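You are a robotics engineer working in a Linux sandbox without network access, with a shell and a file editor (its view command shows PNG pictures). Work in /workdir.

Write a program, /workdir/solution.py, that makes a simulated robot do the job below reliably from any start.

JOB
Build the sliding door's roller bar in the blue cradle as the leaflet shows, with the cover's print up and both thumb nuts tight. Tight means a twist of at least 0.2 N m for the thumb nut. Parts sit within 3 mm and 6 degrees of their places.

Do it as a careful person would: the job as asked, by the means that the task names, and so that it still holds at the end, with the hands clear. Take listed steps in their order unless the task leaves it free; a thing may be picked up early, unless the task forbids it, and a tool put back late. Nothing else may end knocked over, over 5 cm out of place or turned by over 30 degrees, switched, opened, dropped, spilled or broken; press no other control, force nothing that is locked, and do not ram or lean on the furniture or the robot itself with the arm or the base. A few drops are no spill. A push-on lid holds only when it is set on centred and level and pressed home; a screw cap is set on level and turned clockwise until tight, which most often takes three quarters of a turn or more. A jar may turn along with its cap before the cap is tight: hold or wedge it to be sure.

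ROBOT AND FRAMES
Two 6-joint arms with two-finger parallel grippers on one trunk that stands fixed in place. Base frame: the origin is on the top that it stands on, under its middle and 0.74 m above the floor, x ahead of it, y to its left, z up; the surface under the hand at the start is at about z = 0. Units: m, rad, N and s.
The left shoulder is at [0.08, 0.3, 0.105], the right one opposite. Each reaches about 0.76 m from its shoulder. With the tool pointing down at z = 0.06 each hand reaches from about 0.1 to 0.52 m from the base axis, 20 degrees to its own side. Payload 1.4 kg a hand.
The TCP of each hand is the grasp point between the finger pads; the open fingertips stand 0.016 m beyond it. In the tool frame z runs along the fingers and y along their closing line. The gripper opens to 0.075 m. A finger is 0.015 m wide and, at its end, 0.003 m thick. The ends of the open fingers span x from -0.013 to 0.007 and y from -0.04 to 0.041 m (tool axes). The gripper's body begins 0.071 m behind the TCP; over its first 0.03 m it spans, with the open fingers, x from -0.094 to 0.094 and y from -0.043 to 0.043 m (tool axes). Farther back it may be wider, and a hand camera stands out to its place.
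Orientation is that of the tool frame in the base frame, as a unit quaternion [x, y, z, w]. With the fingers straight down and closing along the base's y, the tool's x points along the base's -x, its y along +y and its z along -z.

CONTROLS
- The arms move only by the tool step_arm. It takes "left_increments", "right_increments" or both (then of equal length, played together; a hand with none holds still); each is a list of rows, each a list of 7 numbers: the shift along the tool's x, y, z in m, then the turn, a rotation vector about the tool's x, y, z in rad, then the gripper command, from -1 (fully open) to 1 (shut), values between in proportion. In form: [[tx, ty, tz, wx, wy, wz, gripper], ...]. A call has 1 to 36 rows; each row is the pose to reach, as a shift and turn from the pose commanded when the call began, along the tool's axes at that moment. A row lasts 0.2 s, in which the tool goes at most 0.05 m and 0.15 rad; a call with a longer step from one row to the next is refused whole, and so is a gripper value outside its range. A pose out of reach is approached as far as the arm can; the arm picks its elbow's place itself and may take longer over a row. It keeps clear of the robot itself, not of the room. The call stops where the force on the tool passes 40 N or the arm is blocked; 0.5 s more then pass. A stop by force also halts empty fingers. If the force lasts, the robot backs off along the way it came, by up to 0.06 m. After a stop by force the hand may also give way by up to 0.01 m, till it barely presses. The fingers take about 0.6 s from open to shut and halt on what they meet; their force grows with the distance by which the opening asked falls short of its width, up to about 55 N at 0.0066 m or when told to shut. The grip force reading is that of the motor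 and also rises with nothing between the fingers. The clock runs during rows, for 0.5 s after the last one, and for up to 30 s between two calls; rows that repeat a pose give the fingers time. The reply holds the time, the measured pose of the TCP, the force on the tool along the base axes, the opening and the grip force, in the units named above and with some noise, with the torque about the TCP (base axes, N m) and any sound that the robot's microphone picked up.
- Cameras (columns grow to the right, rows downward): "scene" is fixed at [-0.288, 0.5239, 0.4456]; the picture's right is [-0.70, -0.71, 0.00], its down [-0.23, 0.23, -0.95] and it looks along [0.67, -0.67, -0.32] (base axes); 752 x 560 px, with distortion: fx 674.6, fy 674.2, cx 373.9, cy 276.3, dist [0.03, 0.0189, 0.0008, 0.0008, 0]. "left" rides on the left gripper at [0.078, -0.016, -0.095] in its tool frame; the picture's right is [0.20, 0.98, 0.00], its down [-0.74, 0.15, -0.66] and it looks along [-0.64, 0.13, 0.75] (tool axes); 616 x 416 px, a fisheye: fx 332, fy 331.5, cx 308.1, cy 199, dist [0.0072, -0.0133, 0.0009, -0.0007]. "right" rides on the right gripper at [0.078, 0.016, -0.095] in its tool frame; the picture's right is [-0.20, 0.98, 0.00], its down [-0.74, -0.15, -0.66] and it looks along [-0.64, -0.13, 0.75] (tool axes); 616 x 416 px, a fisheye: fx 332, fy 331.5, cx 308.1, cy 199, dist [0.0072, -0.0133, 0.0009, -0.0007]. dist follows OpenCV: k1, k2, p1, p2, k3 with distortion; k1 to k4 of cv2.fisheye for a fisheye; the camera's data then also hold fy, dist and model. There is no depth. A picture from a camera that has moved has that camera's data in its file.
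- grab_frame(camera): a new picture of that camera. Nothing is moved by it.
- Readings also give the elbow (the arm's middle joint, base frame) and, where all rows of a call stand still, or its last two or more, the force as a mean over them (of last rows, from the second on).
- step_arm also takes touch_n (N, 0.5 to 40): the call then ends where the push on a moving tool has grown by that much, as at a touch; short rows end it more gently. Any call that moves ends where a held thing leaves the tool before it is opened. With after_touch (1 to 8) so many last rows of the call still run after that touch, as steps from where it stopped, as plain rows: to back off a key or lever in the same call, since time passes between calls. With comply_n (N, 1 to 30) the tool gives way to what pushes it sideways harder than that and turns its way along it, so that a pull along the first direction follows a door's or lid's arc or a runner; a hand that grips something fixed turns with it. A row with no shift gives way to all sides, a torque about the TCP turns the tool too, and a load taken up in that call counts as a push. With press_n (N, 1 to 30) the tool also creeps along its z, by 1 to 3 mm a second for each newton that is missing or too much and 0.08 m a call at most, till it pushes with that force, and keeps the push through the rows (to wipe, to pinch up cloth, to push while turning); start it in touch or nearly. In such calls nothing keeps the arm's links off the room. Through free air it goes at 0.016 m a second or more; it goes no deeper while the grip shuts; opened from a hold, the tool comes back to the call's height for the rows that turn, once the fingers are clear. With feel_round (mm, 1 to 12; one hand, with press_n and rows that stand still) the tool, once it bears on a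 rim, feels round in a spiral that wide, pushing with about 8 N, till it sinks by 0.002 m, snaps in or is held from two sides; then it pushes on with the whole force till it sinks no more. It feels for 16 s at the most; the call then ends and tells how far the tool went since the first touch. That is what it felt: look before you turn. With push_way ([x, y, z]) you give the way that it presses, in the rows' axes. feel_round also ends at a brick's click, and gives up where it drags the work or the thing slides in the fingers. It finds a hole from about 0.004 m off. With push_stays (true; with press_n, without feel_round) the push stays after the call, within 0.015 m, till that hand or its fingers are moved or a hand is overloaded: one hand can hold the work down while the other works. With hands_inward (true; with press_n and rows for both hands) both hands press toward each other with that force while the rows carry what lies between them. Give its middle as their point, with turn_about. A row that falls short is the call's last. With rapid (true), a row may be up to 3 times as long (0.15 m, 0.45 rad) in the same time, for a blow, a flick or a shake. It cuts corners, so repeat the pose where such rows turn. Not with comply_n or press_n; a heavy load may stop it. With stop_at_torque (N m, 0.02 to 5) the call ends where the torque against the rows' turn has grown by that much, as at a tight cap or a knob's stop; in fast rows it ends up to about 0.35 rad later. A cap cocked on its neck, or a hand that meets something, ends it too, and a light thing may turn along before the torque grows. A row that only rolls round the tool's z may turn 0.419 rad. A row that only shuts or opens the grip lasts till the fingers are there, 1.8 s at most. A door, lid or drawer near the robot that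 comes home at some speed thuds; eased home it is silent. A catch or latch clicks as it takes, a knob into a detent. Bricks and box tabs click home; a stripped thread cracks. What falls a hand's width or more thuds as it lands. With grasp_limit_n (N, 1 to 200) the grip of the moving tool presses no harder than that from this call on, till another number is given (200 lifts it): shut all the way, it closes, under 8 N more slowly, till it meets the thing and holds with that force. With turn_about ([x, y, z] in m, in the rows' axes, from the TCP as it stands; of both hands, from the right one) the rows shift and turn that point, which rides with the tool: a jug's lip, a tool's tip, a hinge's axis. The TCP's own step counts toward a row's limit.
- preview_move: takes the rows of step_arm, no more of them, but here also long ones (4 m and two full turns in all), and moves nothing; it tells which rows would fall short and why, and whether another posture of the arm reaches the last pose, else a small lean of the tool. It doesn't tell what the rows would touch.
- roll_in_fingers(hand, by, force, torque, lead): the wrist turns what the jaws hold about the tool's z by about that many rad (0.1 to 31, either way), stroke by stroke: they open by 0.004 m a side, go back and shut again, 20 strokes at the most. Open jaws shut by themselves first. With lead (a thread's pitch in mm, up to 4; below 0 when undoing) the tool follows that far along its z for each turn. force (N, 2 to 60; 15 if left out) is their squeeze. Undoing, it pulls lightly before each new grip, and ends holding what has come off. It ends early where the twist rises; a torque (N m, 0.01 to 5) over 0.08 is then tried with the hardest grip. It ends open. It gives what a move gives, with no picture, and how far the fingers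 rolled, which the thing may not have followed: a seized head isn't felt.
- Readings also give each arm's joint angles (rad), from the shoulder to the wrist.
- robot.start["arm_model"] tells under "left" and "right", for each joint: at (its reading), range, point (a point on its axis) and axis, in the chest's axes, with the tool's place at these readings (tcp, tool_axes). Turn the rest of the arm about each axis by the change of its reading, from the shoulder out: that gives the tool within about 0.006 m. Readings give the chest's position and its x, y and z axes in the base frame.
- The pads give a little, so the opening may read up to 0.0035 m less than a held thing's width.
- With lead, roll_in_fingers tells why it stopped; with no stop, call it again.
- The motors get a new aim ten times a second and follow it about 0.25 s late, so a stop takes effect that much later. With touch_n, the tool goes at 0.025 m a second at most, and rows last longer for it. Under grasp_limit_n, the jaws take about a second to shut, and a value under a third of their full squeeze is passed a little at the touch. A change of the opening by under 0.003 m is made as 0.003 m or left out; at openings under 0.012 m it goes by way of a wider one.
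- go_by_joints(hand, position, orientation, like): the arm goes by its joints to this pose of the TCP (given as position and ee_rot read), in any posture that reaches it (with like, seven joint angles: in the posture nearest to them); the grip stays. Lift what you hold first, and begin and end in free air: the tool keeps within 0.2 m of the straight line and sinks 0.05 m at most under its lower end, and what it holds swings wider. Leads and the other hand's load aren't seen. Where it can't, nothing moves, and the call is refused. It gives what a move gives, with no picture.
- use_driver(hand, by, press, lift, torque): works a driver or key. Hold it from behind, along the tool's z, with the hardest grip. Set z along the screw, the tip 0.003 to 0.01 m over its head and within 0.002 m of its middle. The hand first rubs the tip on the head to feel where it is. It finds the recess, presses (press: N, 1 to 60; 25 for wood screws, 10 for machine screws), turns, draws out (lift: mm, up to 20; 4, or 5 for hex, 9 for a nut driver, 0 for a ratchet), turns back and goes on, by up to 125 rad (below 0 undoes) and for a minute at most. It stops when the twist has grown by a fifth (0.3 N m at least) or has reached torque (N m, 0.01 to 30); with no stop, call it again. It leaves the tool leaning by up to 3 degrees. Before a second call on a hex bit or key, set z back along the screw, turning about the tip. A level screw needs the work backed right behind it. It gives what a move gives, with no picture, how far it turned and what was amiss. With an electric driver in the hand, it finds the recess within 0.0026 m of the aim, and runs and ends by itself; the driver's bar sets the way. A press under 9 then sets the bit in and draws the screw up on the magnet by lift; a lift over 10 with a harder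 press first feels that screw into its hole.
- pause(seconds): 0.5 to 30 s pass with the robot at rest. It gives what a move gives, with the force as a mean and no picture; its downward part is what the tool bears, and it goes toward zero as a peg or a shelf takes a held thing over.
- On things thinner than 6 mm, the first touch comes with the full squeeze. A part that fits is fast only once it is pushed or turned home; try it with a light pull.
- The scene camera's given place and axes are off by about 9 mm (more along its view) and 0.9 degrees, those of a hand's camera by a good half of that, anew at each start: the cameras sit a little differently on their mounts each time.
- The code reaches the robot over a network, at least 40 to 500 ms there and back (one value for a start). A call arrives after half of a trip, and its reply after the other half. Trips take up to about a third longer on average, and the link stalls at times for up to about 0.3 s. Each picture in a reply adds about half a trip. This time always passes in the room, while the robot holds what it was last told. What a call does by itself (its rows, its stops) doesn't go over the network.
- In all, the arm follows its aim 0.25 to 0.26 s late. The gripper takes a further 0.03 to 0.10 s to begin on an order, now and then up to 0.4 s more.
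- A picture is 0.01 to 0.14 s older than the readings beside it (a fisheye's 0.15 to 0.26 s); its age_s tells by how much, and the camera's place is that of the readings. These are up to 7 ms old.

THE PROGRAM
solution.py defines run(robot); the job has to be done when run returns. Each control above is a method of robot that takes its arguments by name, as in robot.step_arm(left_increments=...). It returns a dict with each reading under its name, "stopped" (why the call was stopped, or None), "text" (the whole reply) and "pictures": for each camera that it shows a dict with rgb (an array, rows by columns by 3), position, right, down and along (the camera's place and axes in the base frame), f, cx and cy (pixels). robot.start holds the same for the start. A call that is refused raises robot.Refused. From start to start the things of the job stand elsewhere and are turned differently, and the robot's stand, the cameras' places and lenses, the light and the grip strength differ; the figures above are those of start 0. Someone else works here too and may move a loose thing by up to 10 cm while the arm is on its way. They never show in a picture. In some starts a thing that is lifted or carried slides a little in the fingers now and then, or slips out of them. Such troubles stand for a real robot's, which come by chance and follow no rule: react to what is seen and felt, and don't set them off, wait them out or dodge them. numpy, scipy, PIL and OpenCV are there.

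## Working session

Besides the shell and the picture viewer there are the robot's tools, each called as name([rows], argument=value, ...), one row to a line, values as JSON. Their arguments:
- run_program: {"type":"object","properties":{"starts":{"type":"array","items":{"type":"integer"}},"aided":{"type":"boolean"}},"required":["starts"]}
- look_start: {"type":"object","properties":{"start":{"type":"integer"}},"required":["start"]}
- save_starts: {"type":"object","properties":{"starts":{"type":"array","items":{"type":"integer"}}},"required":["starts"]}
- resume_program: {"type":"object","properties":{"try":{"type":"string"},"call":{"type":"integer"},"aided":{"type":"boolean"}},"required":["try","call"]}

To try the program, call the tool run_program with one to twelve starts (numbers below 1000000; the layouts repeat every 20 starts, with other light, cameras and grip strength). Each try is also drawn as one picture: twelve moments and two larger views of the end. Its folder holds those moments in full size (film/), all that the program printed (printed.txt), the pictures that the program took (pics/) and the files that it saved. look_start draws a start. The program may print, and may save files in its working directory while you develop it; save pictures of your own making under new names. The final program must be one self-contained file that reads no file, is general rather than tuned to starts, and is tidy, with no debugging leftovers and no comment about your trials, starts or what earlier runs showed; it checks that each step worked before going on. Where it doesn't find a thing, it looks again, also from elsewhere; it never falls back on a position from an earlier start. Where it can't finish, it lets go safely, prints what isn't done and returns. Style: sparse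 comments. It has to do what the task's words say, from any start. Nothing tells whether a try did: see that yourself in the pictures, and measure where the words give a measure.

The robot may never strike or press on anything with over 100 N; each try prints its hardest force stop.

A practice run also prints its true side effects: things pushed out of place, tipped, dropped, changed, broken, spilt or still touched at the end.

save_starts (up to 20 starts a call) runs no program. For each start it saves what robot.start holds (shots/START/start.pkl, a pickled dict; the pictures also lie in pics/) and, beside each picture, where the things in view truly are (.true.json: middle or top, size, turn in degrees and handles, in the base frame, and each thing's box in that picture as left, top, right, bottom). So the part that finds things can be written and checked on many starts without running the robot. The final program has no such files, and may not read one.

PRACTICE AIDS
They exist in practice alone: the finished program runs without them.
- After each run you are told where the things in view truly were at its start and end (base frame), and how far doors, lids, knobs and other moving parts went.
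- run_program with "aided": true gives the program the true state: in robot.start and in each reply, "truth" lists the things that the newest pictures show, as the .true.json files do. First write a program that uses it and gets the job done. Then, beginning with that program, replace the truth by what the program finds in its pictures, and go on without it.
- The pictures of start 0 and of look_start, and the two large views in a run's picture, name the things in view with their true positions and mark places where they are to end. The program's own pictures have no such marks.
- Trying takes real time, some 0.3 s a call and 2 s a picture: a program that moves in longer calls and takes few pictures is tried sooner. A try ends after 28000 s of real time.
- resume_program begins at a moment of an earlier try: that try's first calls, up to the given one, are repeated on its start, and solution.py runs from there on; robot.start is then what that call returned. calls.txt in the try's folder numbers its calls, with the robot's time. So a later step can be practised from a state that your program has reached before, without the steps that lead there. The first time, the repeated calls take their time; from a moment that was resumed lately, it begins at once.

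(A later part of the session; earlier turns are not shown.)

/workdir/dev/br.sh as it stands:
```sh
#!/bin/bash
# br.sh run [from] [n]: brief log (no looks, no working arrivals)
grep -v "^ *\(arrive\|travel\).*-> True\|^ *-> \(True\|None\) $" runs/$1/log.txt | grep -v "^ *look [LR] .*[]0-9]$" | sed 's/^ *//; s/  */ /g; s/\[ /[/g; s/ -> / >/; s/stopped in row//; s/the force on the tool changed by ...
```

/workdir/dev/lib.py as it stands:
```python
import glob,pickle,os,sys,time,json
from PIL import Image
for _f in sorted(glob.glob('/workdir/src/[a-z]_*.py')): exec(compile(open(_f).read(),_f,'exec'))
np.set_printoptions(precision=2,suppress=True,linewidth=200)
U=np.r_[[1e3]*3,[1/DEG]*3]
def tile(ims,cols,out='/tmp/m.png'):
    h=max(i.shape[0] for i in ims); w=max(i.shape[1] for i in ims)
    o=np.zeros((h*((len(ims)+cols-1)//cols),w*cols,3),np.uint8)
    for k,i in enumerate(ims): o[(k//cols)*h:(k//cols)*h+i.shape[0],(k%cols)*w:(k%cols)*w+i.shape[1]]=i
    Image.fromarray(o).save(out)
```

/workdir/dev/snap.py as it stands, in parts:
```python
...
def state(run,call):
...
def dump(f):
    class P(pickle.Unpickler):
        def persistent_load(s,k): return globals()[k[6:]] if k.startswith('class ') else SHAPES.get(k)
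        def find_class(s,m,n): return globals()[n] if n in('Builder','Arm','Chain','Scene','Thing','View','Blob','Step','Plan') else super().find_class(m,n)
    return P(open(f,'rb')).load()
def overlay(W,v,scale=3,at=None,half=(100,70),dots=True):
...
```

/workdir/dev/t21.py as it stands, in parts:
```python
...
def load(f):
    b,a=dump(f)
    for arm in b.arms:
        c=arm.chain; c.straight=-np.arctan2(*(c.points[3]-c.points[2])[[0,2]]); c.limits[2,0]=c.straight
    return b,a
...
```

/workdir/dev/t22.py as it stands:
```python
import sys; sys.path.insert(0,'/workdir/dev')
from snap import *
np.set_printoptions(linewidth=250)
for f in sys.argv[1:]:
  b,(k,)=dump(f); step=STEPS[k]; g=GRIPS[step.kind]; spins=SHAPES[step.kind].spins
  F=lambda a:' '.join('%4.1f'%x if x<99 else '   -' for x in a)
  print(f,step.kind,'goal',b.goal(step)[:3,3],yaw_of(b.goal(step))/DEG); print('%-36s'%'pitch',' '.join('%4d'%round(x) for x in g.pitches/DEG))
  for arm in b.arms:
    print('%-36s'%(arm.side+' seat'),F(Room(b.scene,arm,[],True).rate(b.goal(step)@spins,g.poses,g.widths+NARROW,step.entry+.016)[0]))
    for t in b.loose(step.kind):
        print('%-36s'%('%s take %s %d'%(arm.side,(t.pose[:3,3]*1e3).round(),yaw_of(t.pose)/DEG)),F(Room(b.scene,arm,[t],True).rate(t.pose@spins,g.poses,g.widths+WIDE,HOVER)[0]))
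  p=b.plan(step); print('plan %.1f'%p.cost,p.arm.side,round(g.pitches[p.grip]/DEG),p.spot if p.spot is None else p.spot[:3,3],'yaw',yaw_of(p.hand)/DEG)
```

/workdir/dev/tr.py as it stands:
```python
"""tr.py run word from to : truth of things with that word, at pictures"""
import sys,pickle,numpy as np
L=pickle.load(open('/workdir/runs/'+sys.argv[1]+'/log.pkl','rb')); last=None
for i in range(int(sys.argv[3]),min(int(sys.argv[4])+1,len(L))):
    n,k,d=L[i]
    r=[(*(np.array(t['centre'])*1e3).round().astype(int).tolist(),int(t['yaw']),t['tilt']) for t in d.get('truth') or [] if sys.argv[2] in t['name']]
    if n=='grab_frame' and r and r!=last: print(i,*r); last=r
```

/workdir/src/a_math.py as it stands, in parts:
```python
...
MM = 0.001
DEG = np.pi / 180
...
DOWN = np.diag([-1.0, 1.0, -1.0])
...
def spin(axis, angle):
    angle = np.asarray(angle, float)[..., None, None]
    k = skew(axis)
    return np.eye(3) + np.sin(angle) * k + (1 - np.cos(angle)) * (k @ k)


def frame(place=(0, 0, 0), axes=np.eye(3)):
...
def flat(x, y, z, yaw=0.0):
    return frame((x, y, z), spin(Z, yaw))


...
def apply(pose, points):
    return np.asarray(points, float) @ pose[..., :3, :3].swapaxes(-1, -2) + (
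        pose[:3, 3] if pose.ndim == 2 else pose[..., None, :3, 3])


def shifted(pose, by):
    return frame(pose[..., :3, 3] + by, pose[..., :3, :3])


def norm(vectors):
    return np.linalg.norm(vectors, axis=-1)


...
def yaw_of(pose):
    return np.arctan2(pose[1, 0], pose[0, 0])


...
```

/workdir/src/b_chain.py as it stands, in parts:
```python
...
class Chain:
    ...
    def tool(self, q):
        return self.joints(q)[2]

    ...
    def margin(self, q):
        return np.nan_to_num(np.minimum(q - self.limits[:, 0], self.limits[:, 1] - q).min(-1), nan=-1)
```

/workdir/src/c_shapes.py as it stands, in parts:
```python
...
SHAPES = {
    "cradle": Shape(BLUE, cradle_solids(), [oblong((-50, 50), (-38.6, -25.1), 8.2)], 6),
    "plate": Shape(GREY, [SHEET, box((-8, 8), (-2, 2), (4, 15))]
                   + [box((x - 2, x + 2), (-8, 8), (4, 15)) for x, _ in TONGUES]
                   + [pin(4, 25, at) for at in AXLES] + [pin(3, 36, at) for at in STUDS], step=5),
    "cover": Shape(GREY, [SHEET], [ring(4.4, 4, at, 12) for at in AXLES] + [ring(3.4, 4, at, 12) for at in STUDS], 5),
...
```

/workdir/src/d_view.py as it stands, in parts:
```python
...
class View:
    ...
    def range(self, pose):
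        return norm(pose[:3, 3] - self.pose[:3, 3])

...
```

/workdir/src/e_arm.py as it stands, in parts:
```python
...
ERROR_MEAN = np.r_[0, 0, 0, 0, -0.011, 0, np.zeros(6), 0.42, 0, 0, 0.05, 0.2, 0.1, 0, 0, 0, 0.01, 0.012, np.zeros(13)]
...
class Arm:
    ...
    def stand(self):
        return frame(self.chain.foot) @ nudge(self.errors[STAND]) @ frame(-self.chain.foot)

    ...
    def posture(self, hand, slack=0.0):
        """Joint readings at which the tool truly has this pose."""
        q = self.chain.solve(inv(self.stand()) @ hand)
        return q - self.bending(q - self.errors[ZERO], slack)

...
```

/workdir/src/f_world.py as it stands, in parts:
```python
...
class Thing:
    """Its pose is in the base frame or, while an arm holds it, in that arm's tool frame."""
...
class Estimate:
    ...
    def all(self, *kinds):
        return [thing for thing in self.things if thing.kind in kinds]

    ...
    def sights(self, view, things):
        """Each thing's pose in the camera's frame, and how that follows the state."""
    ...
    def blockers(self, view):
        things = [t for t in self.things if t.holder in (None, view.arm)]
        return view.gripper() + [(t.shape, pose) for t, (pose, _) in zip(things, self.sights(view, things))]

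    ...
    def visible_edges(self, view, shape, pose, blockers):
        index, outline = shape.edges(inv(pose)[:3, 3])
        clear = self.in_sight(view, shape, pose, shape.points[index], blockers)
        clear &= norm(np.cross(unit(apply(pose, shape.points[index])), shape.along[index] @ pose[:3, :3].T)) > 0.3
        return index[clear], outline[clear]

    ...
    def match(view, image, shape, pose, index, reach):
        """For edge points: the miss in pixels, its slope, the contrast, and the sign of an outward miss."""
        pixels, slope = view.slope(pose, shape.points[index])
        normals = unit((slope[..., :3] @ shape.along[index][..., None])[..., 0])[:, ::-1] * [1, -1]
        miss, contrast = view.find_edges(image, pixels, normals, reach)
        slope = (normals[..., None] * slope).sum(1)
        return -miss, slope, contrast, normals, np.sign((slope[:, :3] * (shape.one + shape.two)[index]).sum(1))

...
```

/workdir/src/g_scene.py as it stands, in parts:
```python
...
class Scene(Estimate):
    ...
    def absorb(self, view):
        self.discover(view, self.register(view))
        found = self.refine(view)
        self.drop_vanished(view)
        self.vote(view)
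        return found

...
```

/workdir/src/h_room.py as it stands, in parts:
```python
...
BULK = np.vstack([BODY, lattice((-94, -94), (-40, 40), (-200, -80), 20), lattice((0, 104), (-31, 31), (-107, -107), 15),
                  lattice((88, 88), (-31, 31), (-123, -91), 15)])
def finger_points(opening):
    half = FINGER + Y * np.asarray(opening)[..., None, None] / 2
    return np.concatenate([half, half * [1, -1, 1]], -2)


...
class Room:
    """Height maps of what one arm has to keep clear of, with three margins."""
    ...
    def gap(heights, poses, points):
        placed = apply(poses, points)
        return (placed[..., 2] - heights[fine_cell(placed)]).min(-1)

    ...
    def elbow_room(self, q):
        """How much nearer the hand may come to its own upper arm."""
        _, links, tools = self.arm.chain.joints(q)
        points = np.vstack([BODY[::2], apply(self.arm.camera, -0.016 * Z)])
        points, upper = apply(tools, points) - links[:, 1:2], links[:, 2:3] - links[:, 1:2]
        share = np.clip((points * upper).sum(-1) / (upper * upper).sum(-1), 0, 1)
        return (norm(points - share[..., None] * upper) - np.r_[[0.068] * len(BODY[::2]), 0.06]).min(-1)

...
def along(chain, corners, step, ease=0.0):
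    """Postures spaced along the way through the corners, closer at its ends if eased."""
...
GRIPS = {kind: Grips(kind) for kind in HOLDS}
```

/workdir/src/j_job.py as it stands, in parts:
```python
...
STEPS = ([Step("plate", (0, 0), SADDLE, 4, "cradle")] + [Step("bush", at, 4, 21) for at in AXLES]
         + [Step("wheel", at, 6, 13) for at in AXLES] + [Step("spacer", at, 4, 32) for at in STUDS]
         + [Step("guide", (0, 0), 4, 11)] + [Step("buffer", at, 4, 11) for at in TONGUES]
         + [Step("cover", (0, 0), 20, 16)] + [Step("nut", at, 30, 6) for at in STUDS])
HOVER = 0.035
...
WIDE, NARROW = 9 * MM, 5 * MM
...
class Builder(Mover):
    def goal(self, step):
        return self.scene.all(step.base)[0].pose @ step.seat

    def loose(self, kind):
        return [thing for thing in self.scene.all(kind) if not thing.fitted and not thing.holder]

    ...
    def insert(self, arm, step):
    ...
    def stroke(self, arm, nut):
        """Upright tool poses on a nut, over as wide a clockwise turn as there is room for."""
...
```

```bash
cd /workdir && sed -i 's/b,(k,)=dump(f); step=STEPS\[k\];/b,(k,)=dump(f); step=STEPS[k] if isinstance(k,int) else k;/' dev/t22.py && python3 dev/t22.py runs/020_start52/dump_151_plan.pkl runs/020_start40/dump_183_fit.pkl; dev/br.sh 020_start52 +2 70 150 | tail -32
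```

```text
runs/020_start52/dump_151_plan.pkl bush goal [0.31 0.04 0.03] -89.84948553414918
pitch                                 -44  -37  -29  -20  -10    0   10   18   25   31   36   41   45   49
left seat                             0.9  1.1  1.0  1.0  1.0  0.7  0.4  0.4  0.3  0.3  0.3  0.4  0.4  0.4
left take [120. 315.  -0.] 0            -    -    -    -    -    -    -    -    -    -    -    -    -    -
right seat                            3.9  1.1  1.1  1.2  1.3  1.4  0.5  0.3  0.3  0.3  0.3  0.3  0.3  0.3
right take [120. 315.  -0.] 0           -    -    -    -    -    -    -    -    -    -    -    -    -    -
plan inf left -44 None yaw -179.99999906423972
runs/020_start40/dump_183_fit.pkl wheel goal [ 0.31 -0.3   0.03] -88.65823499334877
pitch                                 -44  -37  -29  -20  -10    0   10   18   25   31   36   41   45   49
left seat                               -    -    -    -    -    -    -    -    -    -    -    -    -  1.7
left take [ 135. -348.   -0.] 0         -    -    -    -    -    -    -    -    -    -    -    -    -    -
right seat                            2.3  0.8  0.7  0.7  0.6  0.4  0.3  0.3  0.3  0.3  0.4  0.4  0.5  0.5
right take [ 135. -348.   -0.] 0      2.9  2.8  4.4    -    -    -    -    -    -    -    -    -    -    -
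plan 7.7 right -37 [ 0.23 -0.5   0.  ] yaw 119.96526738988851
-> bush(held) width 13.1
[216 #95] insert L bush@[-45 -10]
hover [-0.5 -0.2 23.9 0.6 -0.3 0. ]
down [-0.5 0.1 0.1 -0.4 0.3 0. ]
looked [0. 0.2 0.3 -0.7 0.5 0. ]
released [-0. 0.1 0.3 -0.1 0.1 -0. ] 0.964
[239 #106] fit bush@[45 -10]
plan bush@[45 -10] >(1.13 bush[173 536 0] L 2 T[173 536 20] None) pitch 0 width 14
plan bush@[45 -10] >(1.09 bush[173 536 0] L 2 T[173 536 20] None) pitch 0 width 14
[247 #108] grasp (1.09 bush[173 536 0] L 2 T[173 536 20] None)
-> bush(held) width 13.0
[254 #111] insert L bush@[45 -10]
hover [0.4 0.7 25. 0.6 -0.1 0. ]
down [0.4 0. -0.6 0.1 -0. 0. ]
looked [0.3 0.3 -0.4 0.5 -0.1 0. ]
released [-0.1 -0.2 0.1 -0.6 -0.3 -0. ] 1
[280 #123] fit bush@[105 -10]
plan bush@[105 -10] >(inf bush[120 315 0] L 0 T[124 315 21] None) pitch -20 width 14
plan bush@[105 -10] >(inf bush[120 315 0] L 0 T[124 315 21] None) pitch -20 width 14
plan bush@[105 -10] >(inf bush[120 314 0] L 0 T[124 314 21] None) pitch -20 width 14
plan bush@[105 -10] >(inf bush[120 315 0] L 0 T[124 315 21] None) pitch -20 width 14
plan bush@[105 -10] >(inf bush[120 315 0] L 0 T[124 315 21] None) pitch -20 width 14
plan bush@[105 -10] >(inf bush[120 315 0] L 0 T[124 315 21] None) pitch -20 width 14
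plan bush@[105 -10] >(inf bush[120 315 0] L 0 T[124 315 21] None) pitch -20 width 14
plan bush@[105 -10] >(inf bush[120 315 0] L 0 T[124 315 21] None) pitch -20 width 14
plan bush@[105 -10] >(inf bush[120 315 0] L 0 T[124 315 21] None) pitch -20 width 14
plan bush@[105 -10] >(inf bush[120 315 0] L 0 T[124 315 21] None) pitch -20 width 14
plan bush@[105 -10] >(inf bush[120 315 0] L 0 T[124 315 21] None) pitch -20 width 14
plan bush@[105 -10] >(inf bush[120 315 0] L 0 T[124 315 21] None) pitch -20 width 14
plan bush@[105 -10] >(inf bush[120 315 0] L 0 T[124 315 21] None) pitch -20 width 14
plan bush@[105 -10] >(inf bush[120 315 0] L 0 T[124 315 21] None) pitch -20 width 14
-> False 
```

```bash
cd /workdir && cat > dev/t31.py <<'E'
import sys; sys.path.insert(0,'/workdir/dev')
from snap import *
np.set_printoptions(linewidth=250,precision=0)
b,(k,)=dump(sys.argv[1]); step=STEPS[k] if isinstance(k,int) else k; g=GRIPS[step.kind]; spins=SHAPES[step.kind].spins; t=b.loose(step.kind)[0]
for arm in b.arms:
    R=Room(b.scene,arm,[t],True); H=(t.pose@spins)[:,None]@g.poses; n=H.shape[:2]; H=H.reshape(-1,4,4); W=np.tile(g.widths+WIDE,n[0]); P=np.tile(g.pitches/DEG,n[0])
    q=arm.posture(H); q2=arm.posture(shifted(H,Z*0.049)); m=np.minimum(arm.chain.margin(q),arm.chain.margin(q2)); ok=m>0.04
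    print(arm.side,ok.sum(),arm.stand()[:3,3]*1e3, 'reading of thing',(arm.chain.tool(q[ok])[:,:3,3]-H[ok][:,:3,3]).mean(0)*1e3 if ok.any() else '')
    if not ok.any(): continue
    H,W,P,q,q2=[a[ok] for a in(H,W,P,q,q2)]
    C=np.c_[R.gap(R.tight,H,finger_points(W)),R.gap(R.easy,H,BULK)-3*MM,R.gap(R.wide,shifted(H,Z*HOVER),BULK),R.elbow_room(q),R.elbow_room(q2)]*1e3
    for i in np.argsort(-C.min(1))[:6]: print(' pitch %d yaw %d'%(round(P[i]),yaw_of(H[i])/DEG),'fing body above own own2',C[i])
E
python3 dev/t31.py runs/020_start52/dump_151_plan.pkl
```

```text
left 144 [ 2.  2. -4.] reading of thing [ 3.  5. -0.]
 pitch -44 yaw -149 fing body above own own2 [  1.   8.  46. -14. -14.]
 pitch -44 yaw -164 fing body above own own2 [ -3.  -0.  38. -18. -17.]
 pitch -44 yaw -179 fing body above own own2 [ -3.  -7.  31. -21. -20.]
 pitch -37 yaw -149 fing body above own own2 [  2.  24.  62. -21. -16.]
 pitch -44 yaw 165 fing body above own own2 [ -3.  -7.  31. -22. -21.]
 pitch -10 yaw 150 fing body above own own2 [ -2.  38.  76. -23. -19.]
right 15 [-0. -0.  0.] reading of thing [3. 6. 9.]
 pitch 49 yaw -59 fing body above own own2 [-596. -502. -485.  145.  141.]
 pitch 45 yaw -59 fing body above own own2 [-596. -510. -482.  140.  137.]
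 pitch 49 yaw -74 fing body above own own2 [-596. -512. -485.  138.  134.]
 pitch 45 yaw -74 fing body above own own2 [-596. -510. -482.  133.  131.]
 pitch 41 yaw -74 fing body above own own2 [-596. -517. -488.  130.  130.]
 pitch 49 yaw -89 fing body above own own2 [-596. -512. -474.  140.  136.]
```

```bash
cd /workdir && cat > dev/t24.py <<'E'
import sys; sys.path.insert(0,'/workdir/dev')
from snap import *
b,(k,)=dump(sorted(glob.glob('runs/020_start52/dump_*_fit.pkl'))[0]); arm=b.arms[0]; c=arm.chain
arm.errors=ERROR_MEAN.copy()
room=Room(b.scene,arm,[],True)
for roll in (45,60,75,90,-90,105):
  out=[]
  for p in (50,55,60,63,66,70):
        axes=spin(Y,-p*DEG)@DOWN@spin(Z,roll*DEG); F=finger_points(0.0); tip=F[(F@axes[2]).argmin()]
        g=frame(Z*0.010-axes@tip,axes); low=apply(g,BULK)[:,2].min()
        rs=np.r_[np.arange(0.03,0.13,0.004),np.arange(0.66,0.8,0.002)]
        H=frame(c.foot+rs[:,None,None]*X,spin(Z,np.arange(0,360,10)*DEG)[None])@g
        q=arm.posture(H.reshape(-1,4,4)); ok=c.margin(q)>0.04
        q2=arm.posture(shifted(H.reshape(-1,4,4),Z*0.02)); ok&=c.margin(q2)>0.04
        if not ok.any(): continue
        ok[ok]&=(room.elbow_room(q[ok])>0.01)&(room.elbow_room(q2[ok])>0.01)
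        ok=ok.reshape(len(rs),-1); i=np.nonzero(ok.any(1))[0]
        out.append('p%d low %.0f r %.3f(%d)..%.3f(%d)'%(p,low*1e3,rs[i[0]],ok[i[0]].argmax()*10,rs[i[-1]],ok[i[-1]].argmax()*10))
  print(roll,' | '.join(out))
E
python3 dev/t24.py; python3 - <<'E'
import pickle
L=pickle.load(open('/workdir/runs/020_start57/log.pkl','rb'))
for t in L[0][2]['truth']: print(t['name'],t['centre'],t['yaw'],t['tilt'])
E
```

```text
45 p50 low 19 r 0.094(110)..0.696(350) | p55 low 7 r 0.106(90)..0.714(340) | p60 low -6 r 0.118(80)..0.732(350) | p63 low -14 r 0.114(80)..0.742(350) | p66 low -21 r 0.660(0)..0.752(350) | p70 low -32 r 0.126(70)..0.762(350)
60 p50 low 28 r 0.074(120)..0.706(340) | p55 low 18 r 0.086(100)..0.724(340) | p60 low 7 r 0.094(90)..0.740(340) | p63 low 0 r 0.106(80)..0.750(350) | p66 low -7 r 0.102(80)..0.758(340) | p70 low -17 r 0.118(70)..0.768(350)
75 p50 low 37 r 0.058(150)..0.716(340) | p55 low 29 r 0.066(120)..0.734(340) | p60 low 21 r 0.074(100)..0.750(340) | p63 low 15 r 0.082(90)..0.758(340) | p66 low 9 r 0.082(90)..0.766(340) | p70 low 1 r 0.090(80)..0.774(340)
90 p50 low 34 r 0.054(160)..0.726(340) | p55 low 25 r 0.050(160)..0.742(350) | p60 low 17 r 0.046(140)..0.756(340) | p63 low 12 r 0.058(120)..0.764(350) | p66 low 7 r 0.058(110)..0.770(350) | p70 low 0 r 0.074(90)..0.778(350)
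-90 p50 low 34 r 0.054(170)..0.726(10) | p55 low 25 r 0.050(160)..0.742(10) | p60 low 17 r 0.046(220)..0.756(10) | p63 low 12 r 0.054(240)..0.764(10) | p66 low 7 r 0.058(250)..0.770(10) | p70 low 0 r 0.074(270)..0.778(10)
105 p50 low 21 r 0.054(150)..0.732(350) | p55 low 12 r 0.050(140)..0.748(350) | p60 low 2 r 0.042(170)..0.760(350) | p63 low -2 r 0.110(190)..0.686(10) | p66 low -3 r 0.106(190)..0.692(10) | p70 low -4 r 0.118(230)..0.698(0)
axle plate [0.668, 0.528, 0.018] -22.0 0
flanged bush [0.631, 0.329, 0.008] -130.0 0
grooved wheel [0.3, 0.177, 0.006] -121.0 0
flanged bush [0.501, 0.168, 0.008] -135.0 0
grooved wheel [0.035, 0.114, 0.006] -8.0 0
flanged bush [0.362, 0.323, 0.008] 56.0 0
grooved wheel [0.233, 0.127, 0.006] 140.0 0
flanged bush [0.481, 0.408, 0.008] -54.0 0
grooved wheel [0.265, 0.271, 0.006] 117.0 0
spacer sleeve [0.558, 0.382, 0.008] 150.0 0
end buffer [0.523, 0.482, 0.008] -135.0 0
spacer sleeve [0.43, 0.412, 0.008] 126.0 0
end buffer [0.354, 0.452, 0.008] -161.0 0
track guide [0.415, 0.301, 0.008] 108.0 0
cover plate [0.335, -0.036, 0.016] -153.0 0
thumb nut [0.474, 0.1, 0.007] 148.0 0
```

```bash
cd /workdir && dev/br.sh 020_start44 14 14 170; ls runs/020_start44/dump_*| tail -30 | tr '\n' ' '; cat > dev/t32.py <<'E'
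import sys; sys.path.insert(0,'/workdir/dev')
from snap import *
np.set_printoptions(linewidth=250,precision=0)
b,(k,)=dump(sys.argv[1])
for st in STEPS[-2:]:
  nut=Thing('nut',b.goal(st)); print(nut.pose[:3,3]*1e3)
  for arm in b.arms:
    grips, place = GRIPS["nut"], nut.pose[:3, 3]
    heading = np.arctan2(*(place - arm.chain.foot)[1::-1])
    axes = spin(Z, heading - np.linspace(-2, 2, 34)) @ DOWN
    hands = frame(place + Z * grips.poses[grips.pitches == 0][0, 2, 3], axes)
    postures, room = arm.posture(hands), Room(b.scene, arm, [nut], True)
    m=arm.chain.margin(np.array([postures, arm.posture(shifted(hands, Z * 0.012))])).min(0)
    print(arm.side,'r',round(norm((place-arm.chain.foot)[:2]),3),'margin',(m*100).astype(int),'\n  gap',(room.gap(room.wide, hands, BULK)*1e3).astype(int),len(b.stroke(arm,nut)))
E
python3 dev/t32.py $(ls -t runs/020_start44/dump_*fit.pkl | head -1)
```

```text
-> nut(held) width 25.2
[1410 #524] set_down R T[250 25 0]
plan nut@[75 12] >(2.1 nut[251 24 0] R 3 T[250 23 21] None) pitch 10 width 26
plan nut@[75 12] >(1.91 nut[251 23 0] R 3 T[250 22 21] None) pitch 10 width 26
[1439 #535] grasp (1.91 nut[251 23 0] R 3 T[250 22 21] None)
-> nut(held) width 25.8
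[1450 #539] insert R nut@[75 12]
hover [-0.3 -0.3 10. -0.3 -0.3 -0. ]
down [-0.3 -0.1 -0.1 0.1 -0.2 0. ]
looked [-0.2 0. 0.2 0. -0.1 0. ]
released [-0. 0. 0.1 0.2 -0.1 0. ] 0.967
[1472 #550] tighten nut[482 -192 54] nut@[75 12]
-> False 
-> False 
runs/020_start44/dump_107_fit.pkl runs/020_start44/dump_139_fit.pkl runs/020_start44/dump_155_fit.pkl runs/020_start44/dump_171_fit.pkl runs/020_start44/dump_188_fit.pkl runs/020_start44/dump_204_fit.pkl runs/020_start44/dump_222_fit.pkl runs/020_start44/dump_258_fit.pkl runs/020_start44/dump_262_plan.pkl runs/020_start44/dump_294_fit.pkl runs/020_start44/dump_310_fit.pkl runs/020_start44/dump_342_fit.pkl runs/020_start44/dump_342_plan.pkl runs/020_start44/dump_350_plan.pkl runs/020_start44/dump_353_plan.pkl runs/020_start44/dump_368_plan.pkl runs/020_start44/dump_36_fit.pkl runs/020_start44/dump_371_plan.pkl runs/020_start44/dump_386_plan.pkl runs/020_start44/dump_419_fit.pkl runs/020_start44/dump_517_fit.pkl runs/020_start44/dump_56_fit.pkl runs/020_start44/dump_72_fit.pkl runs/020_start44/dump_88_fit.pkl [373. -89.  54.]
left r 0.499 margin [  -9  -19 -100 -100 -100 -100 -100 -100 -100 -100 -100 -100 -100 -100 -100 -100 -100 -100 -100 -100 -100 -100 -100 -100 -100 -100 -100 -100 -100 -100 -100 -100  -19   -9] 
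  gap [83 83 83 83 83 83 83 83 83 83 83 83 83 83 83 83 83 83 83 83 83 83 83 83 83 83 83 83 83 83 83 83 83 83] 0
right r 0.378 margin [20 24 23 22 21 20 19 18 17 16 15 14 14 13 12 12 12 12 12 12 13 14 14 15 16 17 18 19 20 21 22 23 24 13] 
  gap [83 83 83 83 83 83 83 83 83 83 83 83 83 83 83 83 83 83 83 83 83 83 83 83 83 83 83 83 83 83 83 83 83 83] 34
[ 482. -192.   54.]
left r 0.648 margin [-100 -100 -100 -100 -100 -100 -100 -100 -100 -100 -100 -100 -100 -100 -100 -100 -100 -100 -100 -100 -100 -100 -100 -100 -100 -100 -100 -100 -100 -100 -100 -100 -100 -100] 
  gap [85 85 85 85 85 85 85 85 85 85 85 85 85 85 85 85 85 85 85 85 85 85 85 85 85 85 85 85 85 85 85 85 85 85] 0
right r 0.435 margin [ 13  12  10   8   6   4   2   0  -1  -3  -6  -8 -10 -12 -14 -15 -16 -16 -15 -14 -12 -10  -8  -6  -4  -1   0   2   4   6   8  10  12  11] 
  gap [85 85 85 85 85 85 85 85 85 85 85 85 85 85 85 85 85 85 85 85 85 85 85 85 85 85 85 85 85 85 85 85 85 85] 6
```

```bash
cd /workdir && for s in 40 42 43 44 45 46 50 52 53; do echo "== $s"; awk '/fit plate/{p=1} /fit bush/{p=0} p' runs/020_start$s/log.txt | grep -a "look\|refound\|released\|hover\|down" | head -14| sed 's/^ *//; s/  */ /g; s/\[ /[/g; s/jump \[[^]]*\]//; s/ [a-z]*:[01]\.[0-9]*}/}/' | cut -c1-110 ; done | head -120
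```

```text
== 40
look L -> {plate:0.89} #53 
look L -> {plate:0.89 cradle:1.00} #59  slid [0.8 -0. 0.2 -0. -0.1 0.1]
look L -> {plate:0.84 cradle:0.96} #61  slid [-0.1 -0. 0. 0.1 -0.6 -0.1]
hover [-0.5 -0.4 1.1 -0.2 0.3 0. ]
down [0.9 0.3 0.3 0.9 -0.3 -0.1]
look L -> {plate:0.85 cradle:0.98} #64  slid [0.1 -0. -0.1 0.1 0.2 -0. ]
looked [0.5 0.2 0.1 0.6 -0.3 0. ]
look L -> {plate:0.43 cradle:0.83} #68 
released [0.7 1.1 -0.3 -0.2 -0. -0.2] 0.858
== 42
look L -> {plate:0.91} #39 
look L -> {plate:1.00 cradle:1.00} #45  slid [-0.3 -0. 0.2 -0.1 -0.6 0.1]
look L -> {plate:1.00 cradle:1.00} #47  slid [-0.2 0. 0.1 -0.1 -0.2 0. ]
hover [0.5 -0.6 6.6 0.4 -0.1 0.1]
down [-0.2 0. -0.3 0.2 0. 0.1]
look L -> {plate:1.00 cradle:1.00} #50  slid [-0.1 0. -0. -0.1 -0.5 -0. ]
looked [0.5 -0.4 -0.1 0.2 -0.5 -0. ]
look L -> {plate:1.00 cradle:1.00} #54 
released [0.3 -0.2 -0.7 -0.1 0. 0. ] 1
== 43
look L -> {plate:0.84} #52 
[116 #56] set_down L T[275 75 0]
look R -> {cradle:1.00 buffer:0.88} #63 
look R -> {cradle:0.99 wheel:1.00} #65 
look R -> {bush:1.00 spacer:1.00} #67  new ['bush[365 91 0]']
look R -> {cradle:0.94} #69 
look L -> {plate:0.22 bush:1.00} #72 
look L -> {bush:0.94} #74 
look L -> {spacer:1.00 bush:1.00} #76 
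look R -> {cradle:1.00 cover:0.97} #78 
look L -> {spacer:1.00 spacer:1.00} #80 
look L -> {plate:0.45 bush:1.00} #83 
look L -> {bush:0.92} #85 
look L -> {spacer:1.00 bush:1.00} #87 
== 44
look R -> {plate:0.96 cradle:1.00} #39 
look R -> {plate:0.95 cradle:1.00} #45  slid [-0.1 0.1 0.5 -0.3 -0.1 0.2]
look R -> {plate:0.98 cradle:1.00} #47  slid [-0.2 0. 0.4 -0. 0.3 -0. ]
hover [1.6 -1.8 4.2 -0.2 0. -0. ]
look R -> {plate:0.98 cradle:1.00} #49  slid [-0.1 -0. 0.1 0. 0.2 0. ]
hover [0.1 0.3 7. -0.1 0.1 -0.2]
down [-0.4 -0. -0.5 -0. 0.1 0. ]
look R -> {plate:0.98 cradle:1.00} #52  slid [0.1 0. 0.2 -0. 0.7 -0. ]
looked [-0.7 -0.1 -0.6 -0.1 0.7 0. ]
look R -> {plate:1.00 cradle:1.00} #56 
released [0. -0.2 -0.2 0.2 -0.1 -0. ] 1
== 45
look L -> {plate:0.19 cradle:0.97} #52 
look L -> {cradle:0.98 spacer:1.00} #54 
look L -> {buffer:1.00 bush:1.00} #56 
look L -> {plate:0.87 cradle:1.00} #58 
look L -> {plate:0.91 cradle:1.00} #64  slid [0.3 -0.1 0.4 0.4 -0.3 0.3]
look L -> {plate:0.89 cradle:1.00} #66  slid [-0. 0. 0. -0. -0. 0.]
hover [-0.6 -0.6 3.8 -0.1 0.3 0. ]
down [-1.4 -0.7 -0.3 -0.2 0.3 0. ]
look L -> {plate:0.88 cradle:0.97} #69  slid [-0. -0. 0. 0. 0.2 -0. ]
looked [0.1 -0.5 0.3 -0.2 0. 0. ]
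look L -> {plate:0.88 cradle:0.98} #73 
released [-0. -0.3 0.2 0.6 -0.1 0. ] 0.879
== 46
look R -> {plate:1.00} #53 
look R -> {plate:0.89 cradle:1.00} #59  slid [0.3 -0.1 -1.7 -0. -1.9 0.2]
refound [6.7 0.2 -2.8 0.5 2.3 0.1] 1
look R -> {plate:0.80 cradle:1.00} #61  slid [-0.1 0. -0.1 -0.1 -0.4 0. ]
hover [0.4 -0.8 7.5 -0.2 -0.4 0. ]
down [-0.5 -0.5 5.1 0.1 0.1 0.1]
look R -> {plate:0.64 cradle:1.00} #64  slid [0.2 0. 0.5 -0.1 -0.1 0. ]
refound [-0.1 0.2 3.7 0.4 -0.7 0.3] 0.935
looked [-0.8 -0.5 1.6 -0.3 -0.6 -0.1]
look R -> {plate:1.00 cradle:1.00} #68 
released [0.1 -0.5 0.4 -0.2 -0.4 -0.3] 1
== 50
look L -> {plate:1.00} #51 
look L -> {plate:1.00 cradle:1.00} #57  slid [-0.3 -0. -0.3 0.2 0.2 -0.2]
look L -> {plate:1.00 cradle:1.00} #59  slid [0.1 -0. -0.1 0.1 0.3 0. ]
hover [-2.6 -1. 5.3 0.1 0.5 -0.2]
look L -> {plate:0.98 cradle:1.00} #61  slid [0. -0. -0.1 0.1 0. 0. ]
hover [-1. 0.8 6.4 -0. 0.6 0.1]
look L -> {plate:0.98 cradle:1.00} #63  slid [0. -0. -0. 0. -0. -0.]
hover [-0.5 -0.5 6.5 0.1 0.4 -0.3]
down [0.6 0.8 -0.1 0.5 -0.2 0.1]
look L -> {plate:1.00 cradle:1.00} #66  slid [0. -0. -0.1 0. 0.5 0. ]
looked [0.7 0.7 0.2 0.6 -0.7 0.1]
look L -> {plate:1.00 cradle:1.00} #70 
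released [0.1 0.6 -0. 0.2 0. 0. ] 1
== 52
look R -> {plate:0.59 cradle:0.91} #53 
look R -> {plate:0.85 cradle:1.00} #59  slid [0.4 0. -0.2 -0.1 1.9 -0.1]
look R -> {plate:0.81 cradle:1.00} #61  slid [-0. 0. -0.1 -0. 0.1 -0. ]
hover [1.1 -1.3 2. -0.7 -0.5 -0.3]
look R -> {plate:0.75 cradle:1.00} #63  slid [-0.1 0. 0.1 -0. -0.2 0. ]
hover [1. -1.2 2. -0.1 -0.6 0.2]
look R -> {plate:0.73 cradle:1.00} #65  slid [-0. 0. 0. -0. -0. 0.]
hover [0.6 -2.4 3.8 -0.6 -0.3 0.2]
down [0.6 -0.2 1. 0.2 0.3 -0.1]
look R -> {plate:0.72 cradle:0.98} #68  slid [0.4 0. -0. 0. 0.3 0. ]
looked [0.4 -1. 0.4 -0.1 0.4 -0. ]
look R -> {plate:0.90 cradle:0.87} #72 
released [0.2 -0.9 0.5 -0.1 0.1 -0.1] 0.903
== 53
look L -> {plate:0.81 spacer:1.00} #51 
look L -> {plate:0.98 cradle:1.00} #57  slid [-1.1 0.1 0.2 -0.1 -0. -0. ]
look L -> {plate:1.00 cradle:1.00} #59  slid [-0.1 0. 0.2 -0.1 -0.1 0. ]
hover [-0.3 -0.2 1.6 -0.2 0.3 0.1]
down [0.1 0.3 -0.1 0.1 -0.2 0.2]
look L -> {plate:1.00 cradle:1.00} #62  slid [0.2 -0. -0.1 0. 0.2 0. ]
looked [0.2 0.2 0.1 0.1 -0.1 0. ]
look L -> {plate:0.95 cradle:1.00} #66 
released [0.2 0.1 -0. 0.2 -0. 0. ] 0.946
```

```bash
cd /workdir && cat > dev/t33.py <<'E'
import sys; sys.path.insert(0,'/workdir/dev')
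from snap import *
ims=[]
for s,c in [(46,59),(46,68),(52,59),(52,72),(40,68),(50,70),(45,73),(43,72)]:
    W,v=state('runs/020_start%d'%s,c); f=W.absorb(v); p=W.all('plate')[0]; P0=p.pose.copy(); im=v.rgb.astype(np.float32); out=[]
    ims.append(overlay(W,v,1))
    for dx in range(-8,9,1):
        p.pose=P0@flat(dx*MM,0,0); (pose,_),=W.sights(v,[p]); i,o=W.visible_edges(v,p.shape,pose,W.blockers(v))
        miss,_,con,_,_=W.match(v,im,p.shape,pose,i,1.5); ok=(abs(miss)<1)&(con>2); cross=abs(p.shape.along[i,0])<0.7
        out.append('%2d'%(min(ok[cross].mean(),.99)*100))
    print(s,c,'n',o.sum(),cross.sum(),'|',' '.join(out[:8]),'[',out[8],']',' '.join(out[9:]))
tile(ims[:4],2)
E
rm -f /tmp/m.png; python3 dev/t33.py
```

```text
46 59 n 45 14 |  8 16 16 16 16  8  0 16 [ 76 ] 46  7  7 23  0 14 21 14
46 68 n 62 71 | 20 18 30 22 32 25 29 29 [ 38 ] 36 42 47 49 56 61 69 64
52 59 n 197 156 | 18 26 39 33 28 25 28 42 [ 76 ] 39 21 28 30 31 28 24 26
52 72 n 165 164 | 24 24 27 32 33 29 25 48 [ 68 ] 32 30 24 32 29 26 25 22
40 68 n 110 108 | 30 30 31 33 34 38 42 41 [ 41 ] 44 39 32 26 27 27 31 28
50 70 n 59 70 | 11 15 26 26 25 33 32 53 [ 76 ] 57 43 31 32 32 37 32 30
45 73 n 163 163 | 16 25 14 19 27 22 20 36 [ 78 ] 37 24 21 22 20 22 19 15
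43 72 n 84 98 | 22 17 12 14 20 24 25 29 [ 28 ] 36 36 31 23 24 19 25 21
```

View /tmp/m.png

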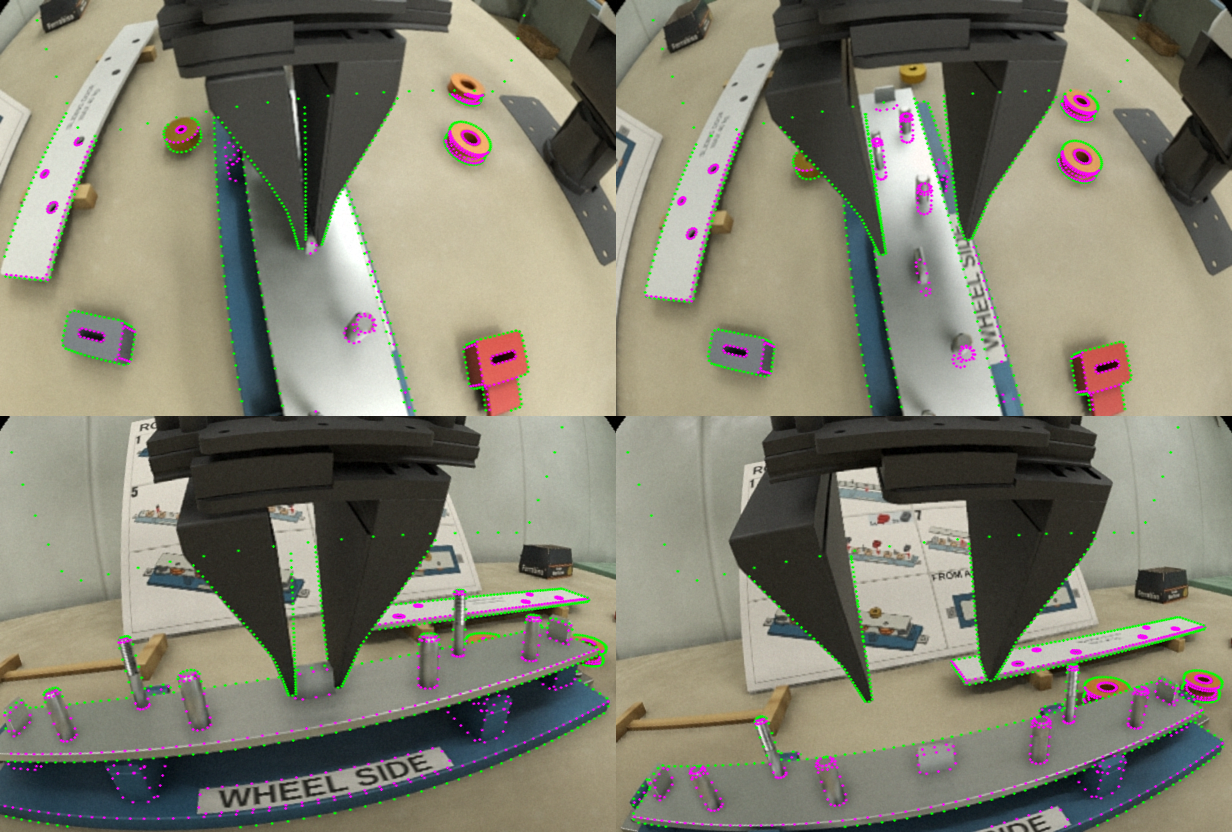

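```bash
cd /workdir && rm -f /tmp/m.png; python3 dev/snap.py runs/020_start43 1 72 83 && python3 dev/tr.py 020_start43 "axle plate" 50 90; grep -a -n "#5[3-9]\|#6[0-1]" runs/020_start43/log.txt | cut -c1-260 | head
```

```text
72 bush:1.00 bush:0.47 plate:0.22
83 bush:1.00 bush:0.95 plate:0.45
52 (397, 214, 29, 74, 8)
63 (368, 217, 18, 66, 0)
25:  [113 #55] insert L plate@[0 0]
26:    #56 step_arm {} F [-0.5, 1.0, -0.5] T 0.0 w 0.0 | stopped in row 7 (left hand): the held thing left the tool; the commanded pose is now the measured one
29:  [116 #56] put_aside L
30:    [116 #56] set_down L T[275  75   0]
```

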